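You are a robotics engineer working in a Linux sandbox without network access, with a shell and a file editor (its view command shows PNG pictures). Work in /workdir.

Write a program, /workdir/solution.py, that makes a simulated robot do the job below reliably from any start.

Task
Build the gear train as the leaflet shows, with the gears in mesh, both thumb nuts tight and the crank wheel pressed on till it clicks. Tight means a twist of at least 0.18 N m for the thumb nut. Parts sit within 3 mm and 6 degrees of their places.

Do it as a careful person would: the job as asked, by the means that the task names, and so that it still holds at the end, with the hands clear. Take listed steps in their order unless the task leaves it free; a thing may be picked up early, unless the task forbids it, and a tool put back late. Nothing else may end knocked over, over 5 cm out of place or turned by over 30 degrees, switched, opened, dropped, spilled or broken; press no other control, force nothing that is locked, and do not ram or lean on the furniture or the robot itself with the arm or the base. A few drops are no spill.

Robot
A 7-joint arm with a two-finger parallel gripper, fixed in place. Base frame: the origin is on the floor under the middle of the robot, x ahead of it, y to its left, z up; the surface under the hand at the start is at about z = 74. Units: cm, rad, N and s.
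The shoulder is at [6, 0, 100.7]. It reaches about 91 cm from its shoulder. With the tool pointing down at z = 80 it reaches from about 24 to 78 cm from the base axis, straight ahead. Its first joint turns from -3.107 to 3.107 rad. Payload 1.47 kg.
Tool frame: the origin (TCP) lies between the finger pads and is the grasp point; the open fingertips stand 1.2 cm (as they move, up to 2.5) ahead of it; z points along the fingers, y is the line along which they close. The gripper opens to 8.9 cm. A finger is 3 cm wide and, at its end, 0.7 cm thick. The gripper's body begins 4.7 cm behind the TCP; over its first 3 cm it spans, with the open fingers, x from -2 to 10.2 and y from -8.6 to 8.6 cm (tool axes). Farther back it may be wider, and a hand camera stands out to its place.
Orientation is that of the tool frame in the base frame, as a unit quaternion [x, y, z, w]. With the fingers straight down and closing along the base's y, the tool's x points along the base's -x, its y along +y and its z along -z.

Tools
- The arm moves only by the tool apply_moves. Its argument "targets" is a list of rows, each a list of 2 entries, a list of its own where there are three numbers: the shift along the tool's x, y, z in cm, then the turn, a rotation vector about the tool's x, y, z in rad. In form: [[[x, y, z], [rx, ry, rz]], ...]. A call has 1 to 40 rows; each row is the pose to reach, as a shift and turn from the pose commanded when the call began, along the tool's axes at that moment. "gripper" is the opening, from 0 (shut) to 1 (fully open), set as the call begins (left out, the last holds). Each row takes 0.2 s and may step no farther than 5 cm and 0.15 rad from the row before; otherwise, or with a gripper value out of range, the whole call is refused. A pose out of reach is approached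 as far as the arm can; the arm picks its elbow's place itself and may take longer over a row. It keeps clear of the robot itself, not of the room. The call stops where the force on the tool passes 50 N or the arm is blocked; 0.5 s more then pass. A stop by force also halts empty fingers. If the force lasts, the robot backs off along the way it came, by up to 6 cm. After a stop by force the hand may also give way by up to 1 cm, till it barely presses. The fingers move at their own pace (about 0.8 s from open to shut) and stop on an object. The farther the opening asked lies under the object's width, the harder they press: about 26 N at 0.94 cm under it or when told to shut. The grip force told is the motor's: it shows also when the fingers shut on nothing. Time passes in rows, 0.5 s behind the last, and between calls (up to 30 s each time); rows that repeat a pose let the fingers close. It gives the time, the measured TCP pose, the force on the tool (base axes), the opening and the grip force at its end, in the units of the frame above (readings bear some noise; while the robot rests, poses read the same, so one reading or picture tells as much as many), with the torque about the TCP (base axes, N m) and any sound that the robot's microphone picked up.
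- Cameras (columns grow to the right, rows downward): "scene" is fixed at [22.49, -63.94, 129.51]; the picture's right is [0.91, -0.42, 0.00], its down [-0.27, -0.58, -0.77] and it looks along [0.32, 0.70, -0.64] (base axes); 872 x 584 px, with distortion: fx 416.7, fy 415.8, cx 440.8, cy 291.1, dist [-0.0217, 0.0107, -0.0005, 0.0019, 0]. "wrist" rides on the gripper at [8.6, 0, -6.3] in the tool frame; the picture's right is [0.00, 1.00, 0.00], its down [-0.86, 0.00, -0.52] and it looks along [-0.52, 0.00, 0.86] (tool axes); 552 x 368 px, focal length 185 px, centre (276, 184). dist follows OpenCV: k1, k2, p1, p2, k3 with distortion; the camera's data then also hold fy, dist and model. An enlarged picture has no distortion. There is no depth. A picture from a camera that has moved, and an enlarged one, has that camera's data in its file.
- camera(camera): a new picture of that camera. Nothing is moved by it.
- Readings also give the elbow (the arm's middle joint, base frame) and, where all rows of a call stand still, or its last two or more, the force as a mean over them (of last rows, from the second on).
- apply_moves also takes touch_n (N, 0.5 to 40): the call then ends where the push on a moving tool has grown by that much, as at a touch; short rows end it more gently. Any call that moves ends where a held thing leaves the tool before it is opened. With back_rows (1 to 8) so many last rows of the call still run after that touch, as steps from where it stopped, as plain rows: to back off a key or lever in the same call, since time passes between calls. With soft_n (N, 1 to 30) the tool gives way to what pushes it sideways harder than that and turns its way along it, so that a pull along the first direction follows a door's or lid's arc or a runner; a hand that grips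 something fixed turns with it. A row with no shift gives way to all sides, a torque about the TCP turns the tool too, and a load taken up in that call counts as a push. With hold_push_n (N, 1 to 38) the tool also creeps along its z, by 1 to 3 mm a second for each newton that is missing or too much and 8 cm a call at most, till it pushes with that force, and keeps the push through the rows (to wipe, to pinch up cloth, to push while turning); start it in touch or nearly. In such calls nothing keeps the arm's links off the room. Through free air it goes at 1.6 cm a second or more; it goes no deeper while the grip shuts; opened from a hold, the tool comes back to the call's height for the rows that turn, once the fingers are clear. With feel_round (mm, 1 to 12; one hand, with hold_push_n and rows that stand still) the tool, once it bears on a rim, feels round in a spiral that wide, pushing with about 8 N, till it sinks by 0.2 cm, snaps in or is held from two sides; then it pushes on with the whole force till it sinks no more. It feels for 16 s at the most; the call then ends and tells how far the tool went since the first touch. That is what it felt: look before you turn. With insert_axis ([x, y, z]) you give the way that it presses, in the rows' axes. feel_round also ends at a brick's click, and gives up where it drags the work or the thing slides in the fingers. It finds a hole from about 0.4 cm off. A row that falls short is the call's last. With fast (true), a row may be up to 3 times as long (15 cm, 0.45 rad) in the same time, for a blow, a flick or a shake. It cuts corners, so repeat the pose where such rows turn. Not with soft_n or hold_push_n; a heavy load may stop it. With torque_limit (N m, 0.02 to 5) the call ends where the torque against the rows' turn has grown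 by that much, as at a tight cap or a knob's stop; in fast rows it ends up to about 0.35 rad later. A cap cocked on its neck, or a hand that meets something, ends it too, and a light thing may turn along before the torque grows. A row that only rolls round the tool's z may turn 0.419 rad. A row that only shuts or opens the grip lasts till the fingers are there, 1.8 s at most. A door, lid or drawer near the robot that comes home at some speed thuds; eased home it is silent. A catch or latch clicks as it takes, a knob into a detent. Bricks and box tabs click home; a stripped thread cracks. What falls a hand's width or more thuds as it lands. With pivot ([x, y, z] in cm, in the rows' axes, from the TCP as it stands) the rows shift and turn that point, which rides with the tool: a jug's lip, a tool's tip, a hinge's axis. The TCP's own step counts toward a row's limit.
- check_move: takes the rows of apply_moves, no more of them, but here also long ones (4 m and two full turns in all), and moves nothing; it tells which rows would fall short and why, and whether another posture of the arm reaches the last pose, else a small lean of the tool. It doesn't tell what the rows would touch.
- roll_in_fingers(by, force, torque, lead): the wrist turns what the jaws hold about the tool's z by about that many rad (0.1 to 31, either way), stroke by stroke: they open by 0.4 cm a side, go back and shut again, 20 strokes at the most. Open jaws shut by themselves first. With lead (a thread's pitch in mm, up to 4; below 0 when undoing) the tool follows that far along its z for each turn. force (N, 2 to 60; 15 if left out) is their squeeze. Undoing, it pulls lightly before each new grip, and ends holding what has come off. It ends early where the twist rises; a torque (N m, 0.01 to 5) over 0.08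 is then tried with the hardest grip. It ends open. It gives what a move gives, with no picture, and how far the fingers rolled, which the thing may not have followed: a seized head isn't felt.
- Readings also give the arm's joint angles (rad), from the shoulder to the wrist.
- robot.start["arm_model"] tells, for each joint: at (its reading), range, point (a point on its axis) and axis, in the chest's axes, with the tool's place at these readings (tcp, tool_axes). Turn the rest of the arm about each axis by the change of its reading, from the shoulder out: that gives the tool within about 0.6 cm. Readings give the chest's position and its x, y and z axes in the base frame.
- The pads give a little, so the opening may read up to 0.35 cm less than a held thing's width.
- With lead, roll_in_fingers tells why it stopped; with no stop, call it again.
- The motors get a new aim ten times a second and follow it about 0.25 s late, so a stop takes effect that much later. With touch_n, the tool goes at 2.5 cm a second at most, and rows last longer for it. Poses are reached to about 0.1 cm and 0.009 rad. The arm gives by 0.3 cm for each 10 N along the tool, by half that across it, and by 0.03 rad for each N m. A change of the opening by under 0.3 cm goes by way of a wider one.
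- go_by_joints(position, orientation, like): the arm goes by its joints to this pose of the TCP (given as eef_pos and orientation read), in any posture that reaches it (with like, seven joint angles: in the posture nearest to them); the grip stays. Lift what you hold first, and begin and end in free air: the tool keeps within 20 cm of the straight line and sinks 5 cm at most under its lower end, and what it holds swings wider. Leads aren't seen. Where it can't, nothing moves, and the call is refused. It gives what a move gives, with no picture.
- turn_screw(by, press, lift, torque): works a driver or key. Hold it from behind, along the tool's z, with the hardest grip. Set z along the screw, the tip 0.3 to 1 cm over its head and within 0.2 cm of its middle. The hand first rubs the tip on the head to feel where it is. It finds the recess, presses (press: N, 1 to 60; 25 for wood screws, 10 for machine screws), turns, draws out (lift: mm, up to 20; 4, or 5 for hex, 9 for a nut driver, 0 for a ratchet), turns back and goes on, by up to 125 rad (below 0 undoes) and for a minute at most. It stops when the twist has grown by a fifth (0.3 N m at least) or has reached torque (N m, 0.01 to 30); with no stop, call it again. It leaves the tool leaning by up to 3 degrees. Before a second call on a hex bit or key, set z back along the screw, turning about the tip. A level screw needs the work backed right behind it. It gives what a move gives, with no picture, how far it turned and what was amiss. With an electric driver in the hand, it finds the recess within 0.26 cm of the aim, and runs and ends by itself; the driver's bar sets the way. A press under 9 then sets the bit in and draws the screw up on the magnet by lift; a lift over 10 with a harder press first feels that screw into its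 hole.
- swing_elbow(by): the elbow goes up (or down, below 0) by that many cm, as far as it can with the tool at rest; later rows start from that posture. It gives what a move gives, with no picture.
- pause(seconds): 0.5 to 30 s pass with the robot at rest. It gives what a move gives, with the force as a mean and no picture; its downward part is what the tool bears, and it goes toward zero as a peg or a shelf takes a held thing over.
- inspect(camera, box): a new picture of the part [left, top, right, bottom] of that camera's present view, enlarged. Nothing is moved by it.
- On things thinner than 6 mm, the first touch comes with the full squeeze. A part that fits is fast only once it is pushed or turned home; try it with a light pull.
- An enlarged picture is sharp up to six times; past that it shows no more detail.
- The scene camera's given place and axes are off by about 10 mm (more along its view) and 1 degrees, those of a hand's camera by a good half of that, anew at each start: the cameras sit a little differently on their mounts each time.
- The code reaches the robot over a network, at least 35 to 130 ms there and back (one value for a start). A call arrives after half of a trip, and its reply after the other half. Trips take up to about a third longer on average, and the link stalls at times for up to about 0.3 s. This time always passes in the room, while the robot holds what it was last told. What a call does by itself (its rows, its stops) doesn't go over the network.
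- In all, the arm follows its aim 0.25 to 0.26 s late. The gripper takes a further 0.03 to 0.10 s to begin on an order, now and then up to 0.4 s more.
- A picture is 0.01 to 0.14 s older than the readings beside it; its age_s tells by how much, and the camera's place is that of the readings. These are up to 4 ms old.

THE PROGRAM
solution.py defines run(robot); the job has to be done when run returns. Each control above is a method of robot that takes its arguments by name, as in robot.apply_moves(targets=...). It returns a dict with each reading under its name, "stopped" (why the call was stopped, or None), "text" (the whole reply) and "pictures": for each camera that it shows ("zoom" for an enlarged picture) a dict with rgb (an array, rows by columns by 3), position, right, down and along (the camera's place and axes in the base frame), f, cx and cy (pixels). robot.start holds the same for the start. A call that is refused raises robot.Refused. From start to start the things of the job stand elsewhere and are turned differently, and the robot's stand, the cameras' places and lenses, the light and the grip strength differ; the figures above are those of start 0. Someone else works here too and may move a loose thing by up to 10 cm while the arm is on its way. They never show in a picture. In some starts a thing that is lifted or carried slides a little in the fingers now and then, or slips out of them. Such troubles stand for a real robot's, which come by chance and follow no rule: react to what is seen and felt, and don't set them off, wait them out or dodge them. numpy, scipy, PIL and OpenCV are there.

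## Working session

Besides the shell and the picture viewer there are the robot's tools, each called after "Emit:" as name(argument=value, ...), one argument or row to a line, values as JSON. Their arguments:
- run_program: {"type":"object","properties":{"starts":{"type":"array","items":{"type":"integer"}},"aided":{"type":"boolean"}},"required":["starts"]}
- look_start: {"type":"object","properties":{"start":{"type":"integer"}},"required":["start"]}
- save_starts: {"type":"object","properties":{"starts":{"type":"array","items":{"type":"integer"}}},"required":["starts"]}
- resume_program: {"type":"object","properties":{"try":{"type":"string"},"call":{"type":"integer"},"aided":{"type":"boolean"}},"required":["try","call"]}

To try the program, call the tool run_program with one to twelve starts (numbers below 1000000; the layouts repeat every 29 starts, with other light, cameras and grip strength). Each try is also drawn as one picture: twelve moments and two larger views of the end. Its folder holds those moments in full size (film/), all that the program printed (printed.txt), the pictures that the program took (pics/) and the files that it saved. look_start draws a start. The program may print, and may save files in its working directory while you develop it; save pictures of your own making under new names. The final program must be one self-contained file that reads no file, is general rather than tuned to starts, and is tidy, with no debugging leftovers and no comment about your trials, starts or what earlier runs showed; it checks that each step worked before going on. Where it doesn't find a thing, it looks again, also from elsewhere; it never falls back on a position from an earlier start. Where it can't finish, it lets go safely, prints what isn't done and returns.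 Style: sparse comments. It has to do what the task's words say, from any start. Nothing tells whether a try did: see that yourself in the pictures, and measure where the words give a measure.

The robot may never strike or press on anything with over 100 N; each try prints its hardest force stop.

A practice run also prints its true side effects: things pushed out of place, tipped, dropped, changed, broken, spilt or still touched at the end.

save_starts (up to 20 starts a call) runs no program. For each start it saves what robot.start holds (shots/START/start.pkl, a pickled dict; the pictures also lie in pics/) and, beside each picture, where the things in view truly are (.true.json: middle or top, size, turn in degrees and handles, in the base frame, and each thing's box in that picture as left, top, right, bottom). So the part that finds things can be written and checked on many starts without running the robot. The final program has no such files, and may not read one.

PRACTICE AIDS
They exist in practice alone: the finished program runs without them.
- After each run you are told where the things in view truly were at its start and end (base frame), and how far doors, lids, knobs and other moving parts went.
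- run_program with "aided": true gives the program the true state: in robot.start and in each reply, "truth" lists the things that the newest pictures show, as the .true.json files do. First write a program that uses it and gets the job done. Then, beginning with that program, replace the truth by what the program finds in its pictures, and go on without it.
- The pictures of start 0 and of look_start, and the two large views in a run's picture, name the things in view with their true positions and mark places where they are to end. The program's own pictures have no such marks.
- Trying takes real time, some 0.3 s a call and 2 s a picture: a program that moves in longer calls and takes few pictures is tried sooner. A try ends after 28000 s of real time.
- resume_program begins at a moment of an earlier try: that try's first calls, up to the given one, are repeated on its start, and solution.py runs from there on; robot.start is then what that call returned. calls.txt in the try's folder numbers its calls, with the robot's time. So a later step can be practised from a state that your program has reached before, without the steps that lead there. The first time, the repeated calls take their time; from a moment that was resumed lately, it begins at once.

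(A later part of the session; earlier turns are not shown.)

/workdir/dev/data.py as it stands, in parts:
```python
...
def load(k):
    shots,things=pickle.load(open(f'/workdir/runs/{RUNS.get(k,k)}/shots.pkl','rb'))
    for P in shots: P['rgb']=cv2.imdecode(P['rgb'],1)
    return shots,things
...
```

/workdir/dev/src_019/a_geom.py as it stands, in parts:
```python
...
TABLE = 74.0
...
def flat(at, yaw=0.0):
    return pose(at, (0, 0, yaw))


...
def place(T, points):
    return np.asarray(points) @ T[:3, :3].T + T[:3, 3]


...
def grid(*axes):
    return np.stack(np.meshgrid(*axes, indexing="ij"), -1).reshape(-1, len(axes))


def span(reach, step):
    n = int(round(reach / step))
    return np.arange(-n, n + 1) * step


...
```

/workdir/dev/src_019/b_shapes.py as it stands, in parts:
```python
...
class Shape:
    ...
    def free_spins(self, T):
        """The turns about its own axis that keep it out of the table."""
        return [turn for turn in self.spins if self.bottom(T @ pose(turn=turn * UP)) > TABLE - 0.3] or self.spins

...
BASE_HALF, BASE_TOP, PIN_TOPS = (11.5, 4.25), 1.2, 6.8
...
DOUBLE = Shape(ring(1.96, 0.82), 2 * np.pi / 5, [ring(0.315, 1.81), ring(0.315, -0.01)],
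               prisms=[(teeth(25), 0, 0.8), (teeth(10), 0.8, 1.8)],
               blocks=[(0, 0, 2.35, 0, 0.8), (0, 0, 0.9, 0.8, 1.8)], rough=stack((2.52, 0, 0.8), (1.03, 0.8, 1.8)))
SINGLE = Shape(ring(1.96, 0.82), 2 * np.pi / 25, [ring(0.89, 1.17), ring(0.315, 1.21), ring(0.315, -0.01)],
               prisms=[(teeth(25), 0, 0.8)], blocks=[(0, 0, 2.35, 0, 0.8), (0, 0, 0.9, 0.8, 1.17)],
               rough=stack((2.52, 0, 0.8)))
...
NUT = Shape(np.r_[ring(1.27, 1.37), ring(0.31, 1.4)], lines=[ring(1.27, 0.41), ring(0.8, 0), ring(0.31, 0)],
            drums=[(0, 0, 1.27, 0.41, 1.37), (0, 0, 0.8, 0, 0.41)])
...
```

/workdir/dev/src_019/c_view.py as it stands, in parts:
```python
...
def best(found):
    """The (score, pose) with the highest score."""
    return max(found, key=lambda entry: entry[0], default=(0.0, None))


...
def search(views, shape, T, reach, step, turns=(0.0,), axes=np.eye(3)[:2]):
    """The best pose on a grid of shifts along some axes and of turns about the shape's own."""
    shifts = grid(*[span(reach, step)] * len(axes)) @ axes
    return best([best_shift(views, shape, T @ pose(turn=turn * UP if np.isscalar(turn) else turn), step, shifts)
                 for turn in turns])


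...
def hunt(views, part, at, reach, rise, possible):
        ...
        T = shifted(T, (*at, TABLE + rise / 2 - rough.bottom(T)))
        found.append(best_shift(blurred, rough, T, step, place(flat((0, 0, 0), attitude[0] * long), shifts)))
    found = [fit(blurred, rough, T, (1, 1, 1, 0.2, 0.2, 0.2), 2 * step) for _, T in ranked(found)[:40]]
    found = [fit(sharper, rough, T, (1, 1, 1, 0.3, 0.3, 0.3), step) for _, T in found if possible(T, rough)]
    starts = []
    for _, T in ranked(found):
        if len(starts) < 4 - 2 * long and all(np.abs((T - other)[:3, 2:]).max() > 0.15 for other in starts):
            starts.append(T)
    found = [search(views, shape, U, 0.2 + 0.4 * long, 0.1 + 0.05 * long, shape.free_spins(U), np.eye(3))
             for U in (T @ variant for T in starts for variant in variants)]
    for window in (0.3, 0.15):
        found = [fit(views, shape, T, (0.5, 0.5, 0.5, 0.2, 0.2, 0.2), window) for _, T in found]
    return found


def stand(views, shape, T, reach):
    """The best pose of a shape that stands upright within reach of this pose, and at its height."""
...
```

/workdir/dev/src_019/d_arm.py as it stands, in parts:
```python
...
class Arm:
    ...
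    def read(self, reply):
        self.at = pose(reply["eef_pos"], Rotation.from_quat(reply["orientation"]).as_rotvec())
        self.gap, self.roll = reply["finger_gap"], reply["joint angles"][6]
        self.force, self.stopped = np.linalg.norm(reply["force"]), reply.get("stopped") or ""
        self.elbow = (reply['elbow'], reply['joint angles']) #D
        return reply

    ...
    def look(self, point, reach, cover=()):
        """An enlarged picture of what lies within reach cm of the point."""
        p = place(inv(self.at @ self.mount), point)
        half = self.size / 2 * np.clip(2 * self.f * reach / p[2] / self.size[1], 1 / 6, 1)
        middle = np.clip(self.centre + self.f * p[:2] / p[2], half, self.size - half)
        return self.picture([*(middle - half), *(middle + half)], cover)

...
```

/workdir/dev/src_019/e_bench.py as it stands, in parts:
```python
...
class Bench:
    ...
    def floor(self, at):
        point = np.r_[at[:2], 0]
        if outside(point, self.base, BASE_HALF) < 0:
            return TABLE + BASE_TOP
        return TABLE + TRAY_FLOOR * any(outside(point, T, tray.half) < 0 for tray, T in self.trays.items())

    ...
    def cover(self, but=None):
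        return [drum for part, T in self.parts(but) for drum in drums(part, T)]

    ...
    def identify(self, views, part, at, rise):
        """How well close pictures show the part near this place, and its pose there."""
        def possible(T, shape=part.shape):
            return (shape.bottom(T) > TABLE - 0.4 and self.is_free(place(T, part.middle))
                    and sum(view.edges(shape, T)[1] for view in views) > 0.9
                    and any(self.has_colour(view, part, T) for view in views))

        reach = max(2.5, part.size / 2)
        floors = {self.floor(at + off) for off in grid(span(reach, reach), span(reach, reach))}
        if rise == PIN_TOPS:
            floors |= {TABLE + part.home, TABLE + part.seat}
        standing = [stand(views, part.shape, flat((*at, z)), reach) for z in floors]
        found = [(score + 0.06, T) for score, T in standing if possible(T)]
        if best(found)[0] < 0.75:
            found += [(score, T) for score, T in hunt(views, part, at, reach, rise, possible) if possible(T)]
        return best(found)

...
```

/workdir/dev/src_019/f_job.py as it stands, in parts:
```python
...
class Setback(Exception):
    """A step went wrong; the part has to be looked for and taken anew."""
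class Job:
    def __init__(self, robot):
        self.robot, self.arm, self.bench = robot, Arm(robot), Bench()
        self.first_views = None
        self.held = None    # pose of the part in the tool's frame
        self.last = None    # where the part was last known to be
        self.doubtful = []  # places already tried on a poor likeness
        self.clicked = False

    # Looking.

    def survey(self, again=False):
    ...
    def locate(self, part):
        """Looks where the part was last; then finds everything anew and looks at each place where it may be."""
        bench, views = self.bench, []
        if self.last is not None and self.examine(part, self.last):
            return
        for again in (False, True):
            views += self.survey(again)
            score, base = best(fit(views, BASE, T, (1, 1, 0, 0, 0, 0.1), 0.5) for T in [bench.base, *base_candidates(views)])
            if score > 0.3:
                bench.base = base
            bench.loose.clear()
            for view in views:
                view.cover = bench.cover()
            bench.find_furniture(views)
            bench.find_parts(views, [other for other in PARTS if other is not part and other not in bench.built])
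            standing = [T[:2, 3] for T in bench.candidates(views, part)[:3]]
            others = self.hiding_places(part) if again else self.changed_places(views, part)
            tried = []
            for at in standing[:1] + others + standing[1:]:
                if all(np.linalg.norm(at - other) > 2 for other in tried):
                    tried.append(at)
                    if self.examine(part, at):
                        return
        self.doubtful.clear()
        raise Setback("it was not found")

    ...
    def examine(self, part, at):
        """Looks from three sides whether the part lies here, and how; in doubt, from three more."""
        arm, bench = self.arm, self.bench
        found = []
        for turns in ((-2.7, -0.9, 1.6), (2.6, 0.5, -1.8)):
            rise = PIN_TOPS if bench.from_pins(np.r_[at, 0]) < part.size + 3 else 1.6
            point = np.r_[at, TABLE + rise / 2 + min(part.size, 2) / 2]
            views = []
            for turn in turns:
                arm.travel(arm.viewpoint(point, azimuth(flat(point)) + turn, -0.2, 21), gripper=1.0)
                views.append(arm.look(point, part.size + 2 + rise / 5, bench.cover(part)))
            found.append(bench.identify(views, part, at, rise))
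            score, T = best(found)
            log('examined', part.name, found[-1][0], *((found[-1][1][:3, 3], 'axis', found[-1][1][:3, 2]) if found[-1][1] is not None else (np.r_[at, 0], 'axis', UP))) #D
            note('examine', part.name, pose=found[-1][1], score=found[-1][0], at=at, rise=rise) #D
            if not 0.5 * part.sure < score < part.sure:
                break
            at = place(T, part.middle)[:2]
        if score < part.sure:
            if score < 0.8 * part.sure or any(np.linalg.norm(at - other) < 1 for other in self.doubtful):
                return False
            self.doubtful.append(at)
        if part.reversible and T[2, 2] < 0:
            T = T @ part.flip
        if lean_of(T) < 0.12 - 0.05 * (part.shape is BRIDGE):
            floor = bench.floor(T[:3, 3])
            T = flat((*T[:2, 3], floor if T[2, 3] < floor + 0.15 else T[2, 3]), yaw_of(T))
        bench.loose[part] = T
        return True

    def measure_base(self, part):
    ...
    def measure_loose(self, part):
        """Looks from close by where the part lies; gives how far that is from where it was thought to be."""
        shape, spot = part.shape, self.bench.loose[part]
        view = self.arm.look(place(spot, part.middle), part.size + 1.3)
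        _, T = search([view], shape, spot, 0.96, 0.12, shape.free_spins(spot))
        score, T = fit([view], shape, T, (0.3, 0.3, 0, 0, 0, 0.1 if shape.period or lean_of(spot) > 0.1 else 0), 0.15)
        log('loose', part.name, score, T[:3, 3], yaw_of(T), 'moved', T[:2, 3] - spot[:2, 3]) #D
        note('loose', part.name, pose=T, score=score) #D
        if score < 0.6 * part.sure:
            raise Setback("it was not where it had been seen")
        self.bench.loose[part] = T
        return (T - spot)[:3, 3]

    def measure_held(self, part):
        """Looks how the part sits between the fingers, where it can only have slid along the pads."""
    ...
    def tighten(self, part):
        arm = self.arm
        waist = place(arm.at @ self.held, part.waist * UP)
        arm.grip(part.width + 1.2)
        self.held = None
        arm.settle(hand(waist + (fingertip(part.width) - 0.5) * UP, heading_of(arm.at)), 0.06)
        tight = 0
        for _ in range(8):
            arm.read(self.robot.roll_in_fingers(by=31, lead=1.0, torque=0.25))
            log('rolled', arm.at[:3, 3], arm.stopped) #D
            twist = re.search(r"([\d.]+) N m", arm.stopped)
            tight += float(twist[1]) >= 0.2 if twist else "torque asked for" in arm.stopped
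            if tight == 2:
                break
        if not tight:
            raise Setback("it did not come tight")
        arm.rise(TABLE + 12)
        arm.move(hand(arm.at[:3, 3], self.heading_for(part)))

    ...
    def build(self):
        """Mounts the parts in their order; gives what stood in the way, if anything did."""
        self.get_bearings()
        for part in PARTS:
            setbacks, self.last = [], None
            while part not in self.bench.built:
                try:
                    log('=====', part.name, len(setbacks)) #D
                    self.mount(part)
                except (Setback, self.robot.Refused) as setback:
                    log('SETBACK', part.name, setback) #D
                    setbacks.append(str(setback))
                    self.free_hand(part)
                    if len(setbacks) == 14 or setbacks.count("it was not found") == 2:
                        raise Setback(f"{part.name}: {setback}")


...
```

View /workdir/dev/z1.png

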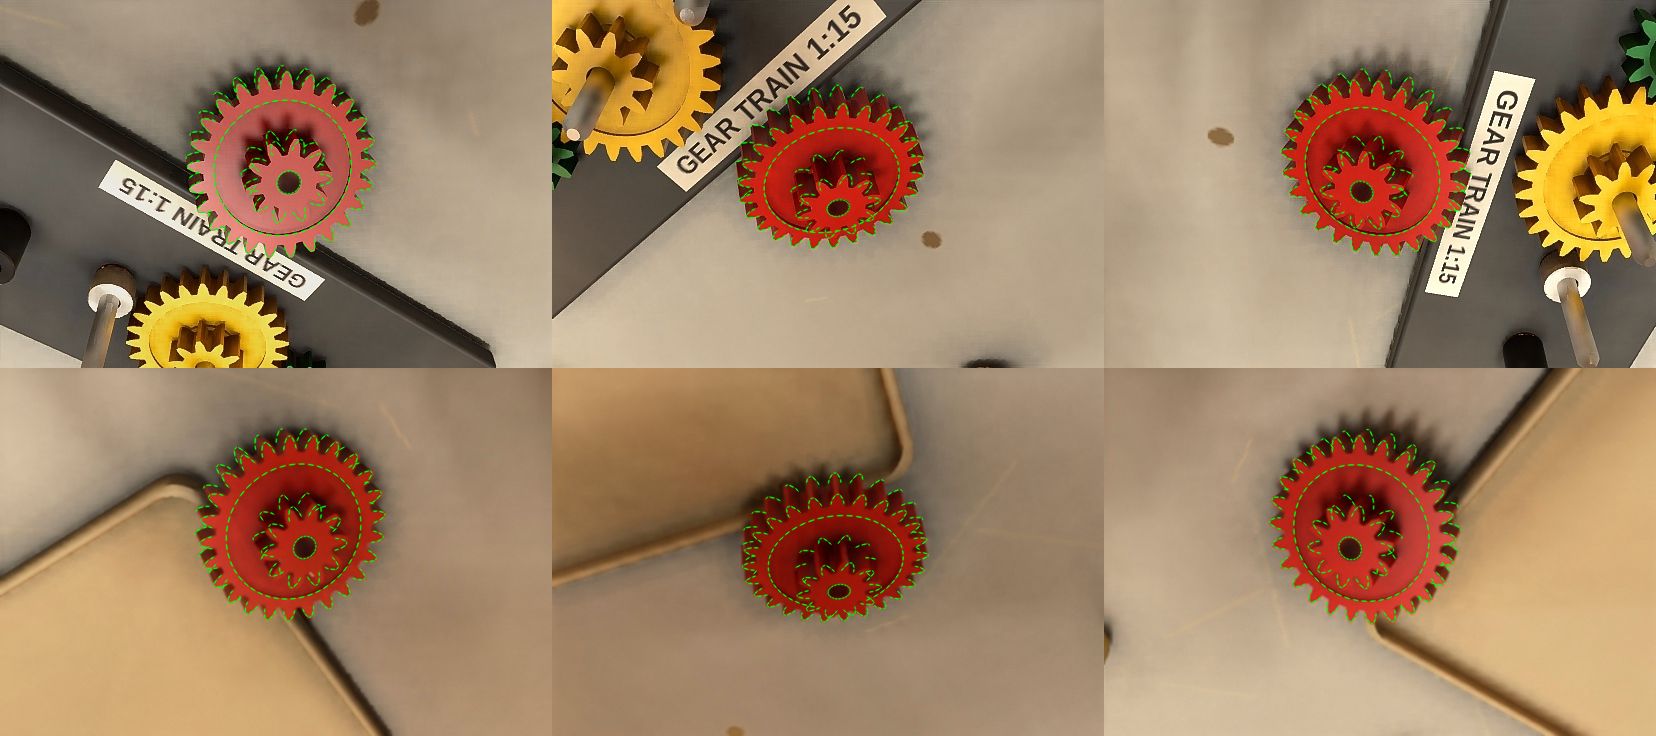

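```bash
cd /workdir; grep -n "rolled\|first thumb nut it did not" runs/019_start38/log.txt | cut -c1-260 | head; awk '/examined first thumb nut 0.80/{f=1} f{print; n++} n>42{exit}' runs/019_start38/log.txt | grep -v "^  move" | cut -c1-230; grep -n "roll_in" runs/019_start38/calls.txt | head -12 | cut -c1-250
```

```text
350:rolled [62.96  7.49 84.14] the grip shut on nothing
351:rolled [62.96  7.48 84.14] the jaws are shut, and hold nothing
352:rolled [62.96  7.48 84.14] the jaws are shut, and hold nothing
353:rolled [62.96  7.49 84.14] the jaws are shut, and hold nothing
354:rolled [62.96  7.49 84.14] the jaws are shut, and hold nothing
355:rolled [62.96  7.49 84.14] the jaws are shut, and hold nothing
356:rolled [62.96  7.49 84.14] the jaws are shut, and hold nothing
357:rolled [62.96  7.49 84.14] the jaws are shut, and hold nothing
358:SETBACK first thumb nut it did not come tight
examined first thumb nut 0.803 [ 53.722 -11.337  73.79 ] axis [ 0. -0.  1.]
    truth 99 thumb nut (80.700 -10.200 74.700) yaw 130.000 tilt 0 (74.000 75.400)
    truth 99 thumb nut (53.700 -11.400 74.700) yaw 19.000 tilt 180 (74.000 75.400)
grip first thumb nut [ 53.722 -11.337  74.   ] 0.000 ([4.715 0.    0.    0.    0.    1.4  ] back 0.000 room 1.194 cost 0.000)
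loose first thumb nut 0.730 [ 53.709 -11.477  74.   ] -0.000 moved [-0.014 -0.14 ]
    truth 100 thumb nut (80.700 -10.200 74.700) yaw 130.000 tilt 0 (74.000 75.400)
    truth 100 thumb nut (53.700 -11.400 74.700) yaw 19.000 tilt 180 (74.000 75.400)
grip first thumb nut [ 53.709 -11.477  74.   ] 0.000 ([-1.568  0.     0.     0.     0.     1.4  ] back 0.000 room 1.199 cost 0.000)
loose first thumb nut 0.575 [ 53.737 -11.574  74.   ] 0.000 moved [ 0.029 -0.097]
    truth 101 thumb nut (80.700 -10.200 74.700) yaw 130.000 tilt 0 (74.000 75.400)
    truth 101 thumb nut (53.700 -11.400 74.700) yaw 19.000 tilt 180 (74.000 75.400)
base 0.890 [62.997 -2.042 74.   ] 1.572 moved [-0.064 -0.042]
    truth 102 gear train base (63.000 -2.000 77.300) yaw -90.000 tilt 0 (74.000 80.600)
held first thumb nut firm 0.544 [0.155 0.011 2.75 ] slid 0.745 [-0.1    0.018  3.07 ] pitch 0.048 was [0.034 0.    2.75 ] world [63.077  7.489 81.8  ] 0.000
SLID
    truth 103 thumb nut (80.700 -10.200 74.700) yaw 130.000 tilt 0 (74.000 75.400)
    truth 103 thumb nut (63.100 7.800 82.500) yaw 19.000 tilt 179 (81.800 83.200)
lowered first thumb nut foot 6.298 seat 6.000 entry 6.600
rolled [62.96  7.49 84.14] the grip shut on nothing
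rolled [62.96  7.48 84.14] the jaws are shut, and hold nothing
rolled [62.96  7.48 84.14] the jaws are shut, and hold nothing
rolled [62.96  7.49 84.14] the jaws are shut, and hold nothing
rolled [62.96  7.49 84.14] the jaws are shut, and hold nothing
rolled [62.96  7.49 84.14] the jaws are shut, and hold nothing
rolled [62.96  7.49 84.14] the jaws are shut, and hold nothing
rolled [62.96  7.49 84.14] the jaws are shut, and hold nothing
SETBACK first thumb nut it did not come tight
333:333 508.5 s roll_in_fingers
334:334 510.5 s roll_in_fingers
335:335 512.6 s roll_in_fingers
336:336 514.7 s roll_in_fingers
337:337 516.8 s roll_in_fingers
338:338 518.9 s roll_in_fingers
339:339 521.1 s roll_in_fingers
340:340 523.2 s roll_in_fingers
```

```bash
cd /workdir; python - <<'EOF'
import re
def sub(f,a,b):
    s=open(f).read(); assert s.count(a)==1,(f,a,s.count(a)); open(f,'w').write(s.replace(a,b))
sub('src/c_view.py','''    found = [search(views, shape, U, 0.2 + 0.4 * long, 0.1 + 0.05 * long, shape.free_spins(U), np.eye(3))
             for U in (T @ variant for T in starts for variant in variants)]
''','''    starts = [T @ variant for T in starts for variant in variants]
    if shape in (DOUBLE, SINGLE):
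        rocks = grid(span(0.12, 0.12), span(0.12, 0.12), shape.spins[:6])
        starts = [search(views, shape, T, 0.24, 0.12, rocks, np.eye(3))[1] for T in starts]
    found = [search(views, shape, T, 0.2 + 0.4 * long, 0.1 + 0.05 * long, shape.free_spins(T), np.eye(3)) for T in starts]
''')
sub('src/e_bench.py','''        floors = {self.floor(at + off) for off in grid(span(reach, reach), span(reach, reach))}
        if rise == PIN_TOPS:
            floors |= {TABLE + part.home, TABLE + part.seat}
        standing = [stand(views, part.shape, flat((*at, z)), reach) for z in floors]
        found = [(score + 0.06, T) for score, T in standing if possible(T)]
        if best(found)[0] < 0.75:
''','''        floors = {self.floor(at + off) for off in grid(span(reach, reach), span(reach, reach))}
        seats = {TABLE + part.home, TABLE + part.seat} if rise == PIN_TOPS else set()
        found = []
        for score, T in (stand(views, part.shape, flat((*at, z)), reach) for z in floors | seats):
            rests = min(abs(T[2, 3] - z) for z in (self.floor(T[:3, 3]), *seats)) < 0.17
            found += [(score + 0.06 * rests, T)] * bool(possible(T))
        if best(found)[0] < 0.75 or part.shape is NUT:
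''')
sub('src/f_job.py','''        self.doubtful = []  # places already tried on a poor likeness
''','''        self.doubtful = []  # places already tried on a poor likeness
        self.fresh = False  # whether the part has only just been examined
        self.upset = False  # whether something has had to be searched for
''')
sub('src/f_job.py','''        for again in (False, True):
            views += self.survey(again)
''','''        self.upset = True
        for again in (False, True):
            views += self.survey(again)
''')
sub('src/f_job.py','''        bench.loose[part] = T
        return True
''','''        bench.loose[part], self.fresh = T, True
        return True
''')
sub('src/f_job.py','''        view = self.arm.look(place(spot, part.middle), part.size + 1.3)
''','''        view = self.arm.look(place(spot, part.middle), part.size + 1.3, self.bench.cover(part) * self.fresh)
''')
sub('src/f_job.py','''        if score < 0.6 * part.sure:
            raise Setback("it was not where it had been seen")
        self.bench.loose[part] = T
''','''        if score < 0.6 * part.sure:
            if not self.fresh:
                raise Setback("it was not where it had been seen")
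            T = spot
        self.bench.loose[part] = T
''')
sub('src/f_job.py','''            if tight == 2:
                break
        if not tight:
            raise''','''            if tight == 2 or "nothing" in arm.stopped:
                break
        if not tight:
            raise''')
sub('src/f_job.py','''            setbacks, self.last = [], None
''','''            setbacks, self.last, self.doubtful, self.fresh = [], None, [], False
            if self.upset and part.shape is NUT and part in self.bench.loose:
                self.last = self.bench.loose.pop(part)[:2, 3]
''')
EOF
cd dev; (python y4.py "red double" > z_red.txt 2>&1 &) ; timeout 570 python y4.py "nut" > z_nut.txt 2>&1; cat z_nut.txt z_red.txt
```

```text
first thumb  72   171 ? 0.81->0.80 t178 21s
first thumb  72   176 ? 0.32->0.64 t 90 16s
first thumb  72   197 ? 0.67->0.66 t 91 12s
first thumb  72   202 ? 0.90->0.96 t  0 15s
first thumb  72   207 ? 0.90->0.96 t  0 15s
second thumb 72   230 ? 0.78->0.79 t178 11s
second thumb 72   235 ? 0.32->0.67 t 89 11s
second thumb 72   256 ? 0.65->0.64 t 88 13s
second thumb 72   261 ? 0.88->0.95 t  0 14s
second thumb 72   266 ? 0.86->0.92 t  0 18s
first thumb  73   403 F 0.42->0.18 t 64/ 90 err 17.3 11s
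first thumb  73   426 F 0.48->0.20 t 24/ 90 err 13.6 9s
first thumb  73   537 F 0.50->0.15 t  0/ 90 err 14.9 10s
first thumb  76   208 T 0.79->0.78 t177/180 err 0.0 16s
first thumb  76   213 T 0.66->0.68 t 89/ 90 err 0.1 17s
first thumb  76   218 T 0.87->0.93 t  0/  0 err 0.1 12s
second thumb 76   274 T 0.78->0.77 t177/180 err 0.0 10s
second thumb 76   279 T 0.66->0.66 t 91/ 90 err 0.1 13s
first thumb  77   358 F 0.55->0.07 t 50/  0 err 14.9 9s
second thumb 713  46  T 0.89->0.94 t  0/  0 err 0.0 11s
second thumb 713  51  T 0.86->0.90 t  0/  0 err 0.0 19s
first thumb  713  202 T 0.88->0.93 t  0/  0 err 0.0 19s
first thumb  714  302 F 0.50->0.15 t  0/  0 err 12.2 13s
first thumb  714  324 F 0.63->0.17 t  0/  0 err 12.2 13s
first thumb  714  415 F 0.43->0.25 t 62/  0 err 8.7 19s
first thumb  930  148 T 0.79->0.79 t 32/ 32 err 0.1 17s
first thumb  930  153 T 0.97->0.97 t  0/  0 err 0.1 22s
second thumb 930  185 T 0.88->0.88 t  0/  0 err 0.1 17s
second thumb 933  208 T 0.89->0.89 t  0/  0 err 0.1 19s
first thumb  937  128 F 0.19->0.21 t  0/180 err 7.7 8s
first thumb  937  149 T 0.79->0.80 t178/180 err 0.1 21s
first thumb  937  154 T 0.63->0.64 t 89/ 90 err 0.1 21s
first thumb  937  159 T 0.93->0.93 t  0/  0 err 0.0 14s
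second thumb 937  172 T 0.93->0.93 t  0/  0 err 0.0 9s
first thumb  938  78  F 0.21->0.21 t108/180 err 2.4 15s
first thumb  938  99  T 0.80->0.80 t179/180 err 0.1 17s
first thumb  938  106 F 0.26->0.28 t 62/ 32 err 4.7 8s
first thumb  938  127 F 0.17->0.00 none 10s
first thumb  938  130 F 0.38->0.37 t 53/ 32 err 6.6 12s
red double g 44   70  T 0.71->0.77 t  0/  0 err 0.1 1s
red double g 44   93  T 0.62->0.62 t 19/ 19 err 0.1 37s
red double g 44   98  T 0.71->0.76 t  0/  0 err 0.0 1s
red double g 72   143 ? 0.64->0.69 t  0 30s
red double g 72   148 ? 0.70->0.75 t  0 2s
red double g 73   294 F 0.41->0.00 none 8s
red double g 73   315 T 0.58->0.63 t  0/  0 err 0.1 31s
red double g 75   149 T 0.69->0.68 t176/176 err 0.0 32s
red double g 75   154 F 0.68->0.67 t180/180 err 0.1 36s
red double g 75   159 T 0.68->0.73 t  0/  0 err 0.0 29s
red double g 76   46  T 0.73->0.78 t  0/  0 err 0.0 1s
red double g 76   51  T 0.69->0.75 t  0/  0 err 0.0 27s
red double g 77   144 T 0.64->0.62 t 17/ 17 err 0.0 24s
red double g 77   149 T 0.73->0.78 t  0/  0 err 0.0 1s
red double g 713  130 T 0.71->0.76 t  0/  0 err 0.0 1s
red double g 713  135 T 0.70->0.75 t  0/  0 err 0.0 1s
red double g 933  52  F 0.12->0.46 t 15/ 15 err 0.1 30s
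red double g 933  73  T 0.20->0.69 t 15/ 15 err 0.1 39s
red double g 933  103 F 0.03->0.25 t130/ 15 err 11.2 33s
red double g 933  169 T 0.56->0.68 t 15/ 15 err 0.1 41s
red double g 933  174 T 0.74->0.74 t  0/  0 err 0.0 37s
red double g 937  102 T 0.66->0.65 t  0/  0 err 0.1 38s
red double g 940  70  T 0.21->0.61 t 17/ 17 err 0.0 37s
red double g 940  118 T 0.53->0.64 t 17/ 17 err 0.0 31s
```

```bash
cd /workdir; ls pics | head -30; ls shots; ls runs/002_start0 runs/002_start0/pics runs/003_start0/pics | head -60; cat dev/mini.py
```

```text
a.png
b.png
m.png
m2.png
m_s.png
m_w.png
x1.png
0
1
10
11
12
13
14
2
3
4
5
6
7
8
9
runs/002_start0:
calls.txt
film.png
pics
printed.txt
solution.py

runs/002_start0/pics:
001_zoom.png
002_zoom.png
004_zoom.png
005_zoom.png
006_zoom.png
007_zoom.png
008_zoom.png


_Job = Job
class Job(_Job):
    def build(self):
        self.get_bearings()
        bench, arm = self.bench, self.arm
        for part, across, tilt in ((PARTS[2], 2.4, 1.4), (PARTS[6], 2.3, 0)):
            self.pick(part)
            tool = hand(place(bench.base, (0, -across, 9)), yaw_of(bench.base), tilt)
            tool = shifted(tool, (tool[:3, 3] - place(tool @ self.held, part.middle)) * (1, 1, 0))
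            if tilt:
                tool = hand(place(bench.base, (2, -across, 9)), yaw_of(bench.base) + np.pi, 0.9)
            self.glide(part, tool)
            arm.move(shifted(arm.at, -7 * UP), step=0.3, touch_n=3)
            self.check_grip(part)
            self.let_go(part, 0.6)
            for attempt in range(4):
                try:
                    log('=====', part.name, attempt)
                    self.locate(part)
                    if attempt == 0:
                        self.drag(part); continue
                    self.take_upright(part); self.set_down(part); log('RECOVERED', part.name)
                    break
                except (Setback, self.robot.Refused) as e:
                    log('SETBACK', part.name, e); self.free_hand(part)ls: cannot access 'runs/003_start0/pics': No such file or directory
```

```bash
cd /workdir; cat runs/002_start0/solution.py | head -30; python - <<'EOF'
import cv2,numpy as np
ims=[cv2.imread(f'/workdir/runs/002_start0/pics/{n}_zoom.png') for n in ('001','002','004','005','006','007','008')]
print([i.shape for i in ims])
cv2.imwrite('/workdir/dev/z2.png',np.vstack([cv2.resize(i,(1100,int(1100*i.shape[0]/i.shape[1]))) for i in ims[:2]]))
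EOF
```

```text
import numpy as np
def run(robot):
    print({k:v for k,v in robot.start.items() if k!='pictures'})
    for box in ([510,100,760,330],[540,105,680,215],[620,140,760,250],[510,180,650,290],[580,215,720,325],[430,225,550,330],[360,190,510,270],[500,300,660,420],[400,305,460,360],[510,240,560,285]):
        r=robot.inspect(camera='scene',box=box)
        print(r['text'], r['pictures']['zoom']['rgb'].shape)
[(583, 872, 3), (583, 872, 3), (583, 872, 3), (583, 872, 3), (583, 872, 3), (583, 872, 3), (583, 872, 3)]
```

View /workdir/dev/z2.png

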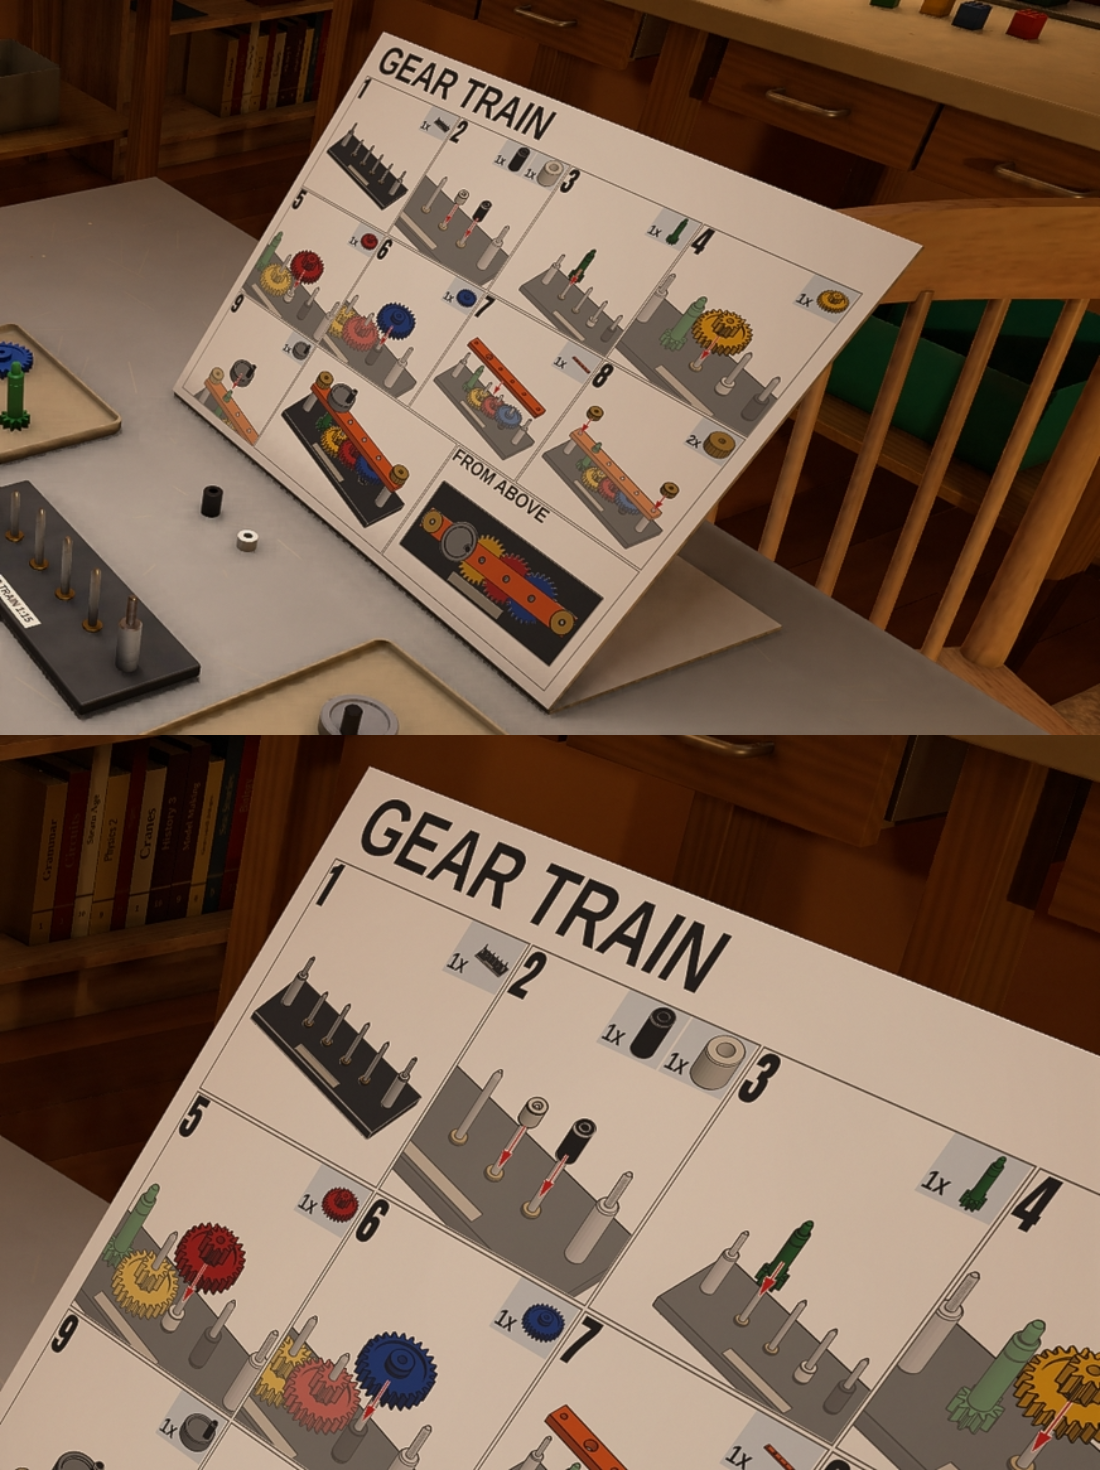

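```bash
cd /workdir; python - <<'EOF'
import pickle,json,glob
import numpy as np
for k in range(15):
    s=pickle.load(open(f'shots/{k}/start.pkl','rb'))
    tj=glob.glob(f'shots/{k}/pics/*scene*.true.json')
    t=json.load(open(tj[0])); t=t if isinstance(t,list) else t.get('things',t)
    b=[x for x in t if 'base' in x['name']][0]
    w=s['pictures']['wrist']
    print(k,s['chest position'],s['eef_pos'],round(w['f'],1),w['rgb'].shape,[kk for kk in w if kk not in('rgb','position','right','down','along','f','cx','cy')],{kk:b[kk] for kk in b if kk in('centre','middle','yaw','foot_top_z','turn')})
EOF
```

```text
0 [0.01, -0.01, 100.7] [46.62, 26.04, 99.14] 185.3 (368, 552, 3) ['age_s'] {'centre': [58.0, -2.0, 77.3], 'yaw': -90.0, 'foot_top_z': [74.0, 80.6]}
1 [0.01, 0.0, 100.71] [48.37, -19.18, 102.65] 185.3 (368, 552, 3) ['age_s'] {'centre': [58.0, -12.0, 77.3], 'yaw': -90.0, 'foot_top_z': [74.0, 80.6]}Traceback (most recent call last):
  File "<stdin>", line 7, in <module>
IndexError: list index out of range
```

```bash
cd /workdir; ls shots/2 shots/2/pics shots/1/pics; python - <<'EOF'
import pickle,json,glob
import numpy as np
for k in range(15):
    s=pickle.load(open(f'shots/{k}/start.pkl','rb'))
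    tj=glob.glob(f'shots/{k}/**/*.true.json',recursive=True)
    b=[]
    for f in tj:
        t=json.load(open(f)); t=t if isinstance(t,list) else t.get('things',t)
        b+=[x for x in t if 'base' in x['name']]
    w=s['pictures']['wrist']
    print(k,s['chest position'],s['eef_pos'],round(w['f'],1),w['rgb'].shape,[kk for kk in w if kk not in('rgb','position','right','down','along','f','cx','cy')],b and {kk:b[0][kk] for kk in b[0] if kk in('centre','middle','yaw','foot_top_z','turn')})
EOF
```

```text
shots/1/pics:
000_scene.json
000_scene.png
000_scene.true.json
000_wrist.json
000_wrist.png
000_wrist.true.json

shots/2:
pics
start.pkl

shots/2/pics:
000_scene.json
000_scene.png
000_scene.true.json
000_wrist.json
000_wrist.png
000_wrist.true.json
0 [0.01, -0.01, 100.7] [46.62, 26.04, 99.14] 185.3 (368, 552, 3) ['age_s'] {'centre': [58.0, -2.0, 77.3], 'yaw': -90.0, 'foot_top_z': [74.0, 80.6]}
1 [0.01, 0.0, 100.71] [48.37, -19.18, 102.65] 185.3 (368, 552, 3) ['age_s'] {'centre': [58.0, -12.0, 77.3], 'yaw': -90.0, 'foot_top_z': [74.0, 80.6]}
2 [-0.0, -0.0, 100.71] [36.66, -36.0, 101.93] 185.3 (368, 552, 3) ['age_s'] []
3 [-0.01, -0.02, 100.7] [35.96, -0.03, 108.97] 185.3 (368, 552, 3) ['age_s'] {'centre': [58.0, -12.0, 77.3], 'yaw': -90.0, 'foot_top_z': [74.0, 80.6]}
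4 [0.0, -0.01, 100.68] [39.05, -2.93, 104.56] 185.3 (368, 552, 3) ['age_s'] {'centre': [58.0, 8.0, 77.3], 'yaw': -90.0, 'foot_top_z': [74.0, 80.6]}
5 [0.01, -0.03, 100.73] [46.16, -3.47, 98.5] 185.3 (368, 552, 3) ['age_s'] {'centre': [58.0, 8.0, 77.3], 'yaw': -90.0, 'foot_top_z': [74.0, 80.6]}
6 [-0.01, 0.01, 100.7] [44.48, -29.53, 101.61] 185.3 (368, 552, 3) ['age_s'] {'centre': [58.0, -7.0, 77.3], 'yaw': -90.0, 'foot_top_z': [74.0, 80.6]}
7 [-0.01, 0.01, 100.71] [42.07, 32.91, 106.32] 185.3 (368, 552, 3) ['age_s'] []
8 [-0.01, 0.02, 100.73] [29.02, 25.85, 100.51] 185.3 (368, 552, 3) ['age_s'] []
9 [-0.0, -0.0, 100.69] [47.47, 0.9, 107.14] 185.3 (368, 552, 3) ['age_s'] {'centre': [63.0, -2.0, 77.3], 'yaw': -90.0, 'foot_top_z': [74.0, 80.6]}
10 [0.01, 0.02, 100.7] [45.06, 28.6, 98.72] 185.3 (368, 552, 3) ['age_s'] {'centre': [58.0, 8.0, 77.3], 'yaw': -90.0, 'foot_top_z': [74.0, 80.6]}
11 [0.01, 0.01, 100.7] [45.86, -6.45, 100.86] 185.3 (368, 552, 3) ['age_s'] {'centre': [58.0, 8.0, 77.3], 'yaw': -90.0, 'foot_top_z': [74.0, 80.6]}
12 [0.01, -0.0, 100.7] [40.17, 34.35, 108.91] 185.3 (368, 552, 3) ['age_s'] []
13 [-0.01, -0.0, 100.71] [34.18, -28.76, 108.37] 185.3 (368, 552, 3) ['age_s'] {'centre': [58.0, -12.0, 77.3], 'yaw': -90.0, 'foot_top_z': [74.0, 80.6]}
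14 [-0.0, -0.01, 100.71] [44.7, 29.22, 104.81] 185.3 (368, 552, 3) ['age_s'] []
```

```bash
cd /workdir; python - <<'EOF'
def sub(f,a,b,n=1):
    s=open(f).read(); assert s.count(a)==n,(f,a,s.count(a)); open(f,'w').write(s.replace(a,b))
sub('src/e_bench.py','''            rests = min(abs(T[2, 3] - z) for z in (self.floor(T[:3, 3]), *seats)) < 0.17
            found += [(score + 0.06 * rests, T)] * bool(possible(T))
''','''            if possible(T):
                rests = min(abs(T[2, 3] - z) for z in (self.floor(T[:3, 3]), *seats)) < 0.17
                found.append((score + 0.06 * rests, T))
''')
sub('src/f_job.py','''        self.held = None    # pose of the part in the tool's frame
        self.last = None    # where the part was last known to be
        self.doubtful = []  # places already tried on a poor likeness
        self.fresh = False  # whether the part has only just been examined
        self.upset = False  # whether something has had to be searched for
''','''        self.held = None        # pose of the part in the tool's frame
        self.last = None        # where the part was last known to be
        self.doubtful = []      # places already tried on a poor likeness
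        self.examined = False   # whether the part's pose comes from close looks
        self.searched = False   # whether any part has had to be searched for
''')
sub('src/f_job.py','self.upset','self.searched',2)
sub('src/f_job.py','self.bench.cover(part) * self.fresh)','self.bench.cover(part) if self.examined else ())')
sub('src/f_job.py','self.fresh','self.examined',3)
EOF
./build.sh final; awk 'length>120{print FILENAME": "FNR": "length}' solution.py; python -m pyflakes solution.py 2>&1 | head; ./build.sh dev/faults.py
```

```text
 1438  8693 68994 solution.py
solution.py: 544: 122
solution.py: 573: 123
solution.py: 837: 121
solution.py: 882: 121
solution.py: 909: 121
solution.py: 930: 122
solution.py: 976: 122
solution.py: 997: 121
solution.py: 1065: 125
python3.13: No module named pyflakes
 1560  9429 76197 solution.py
```

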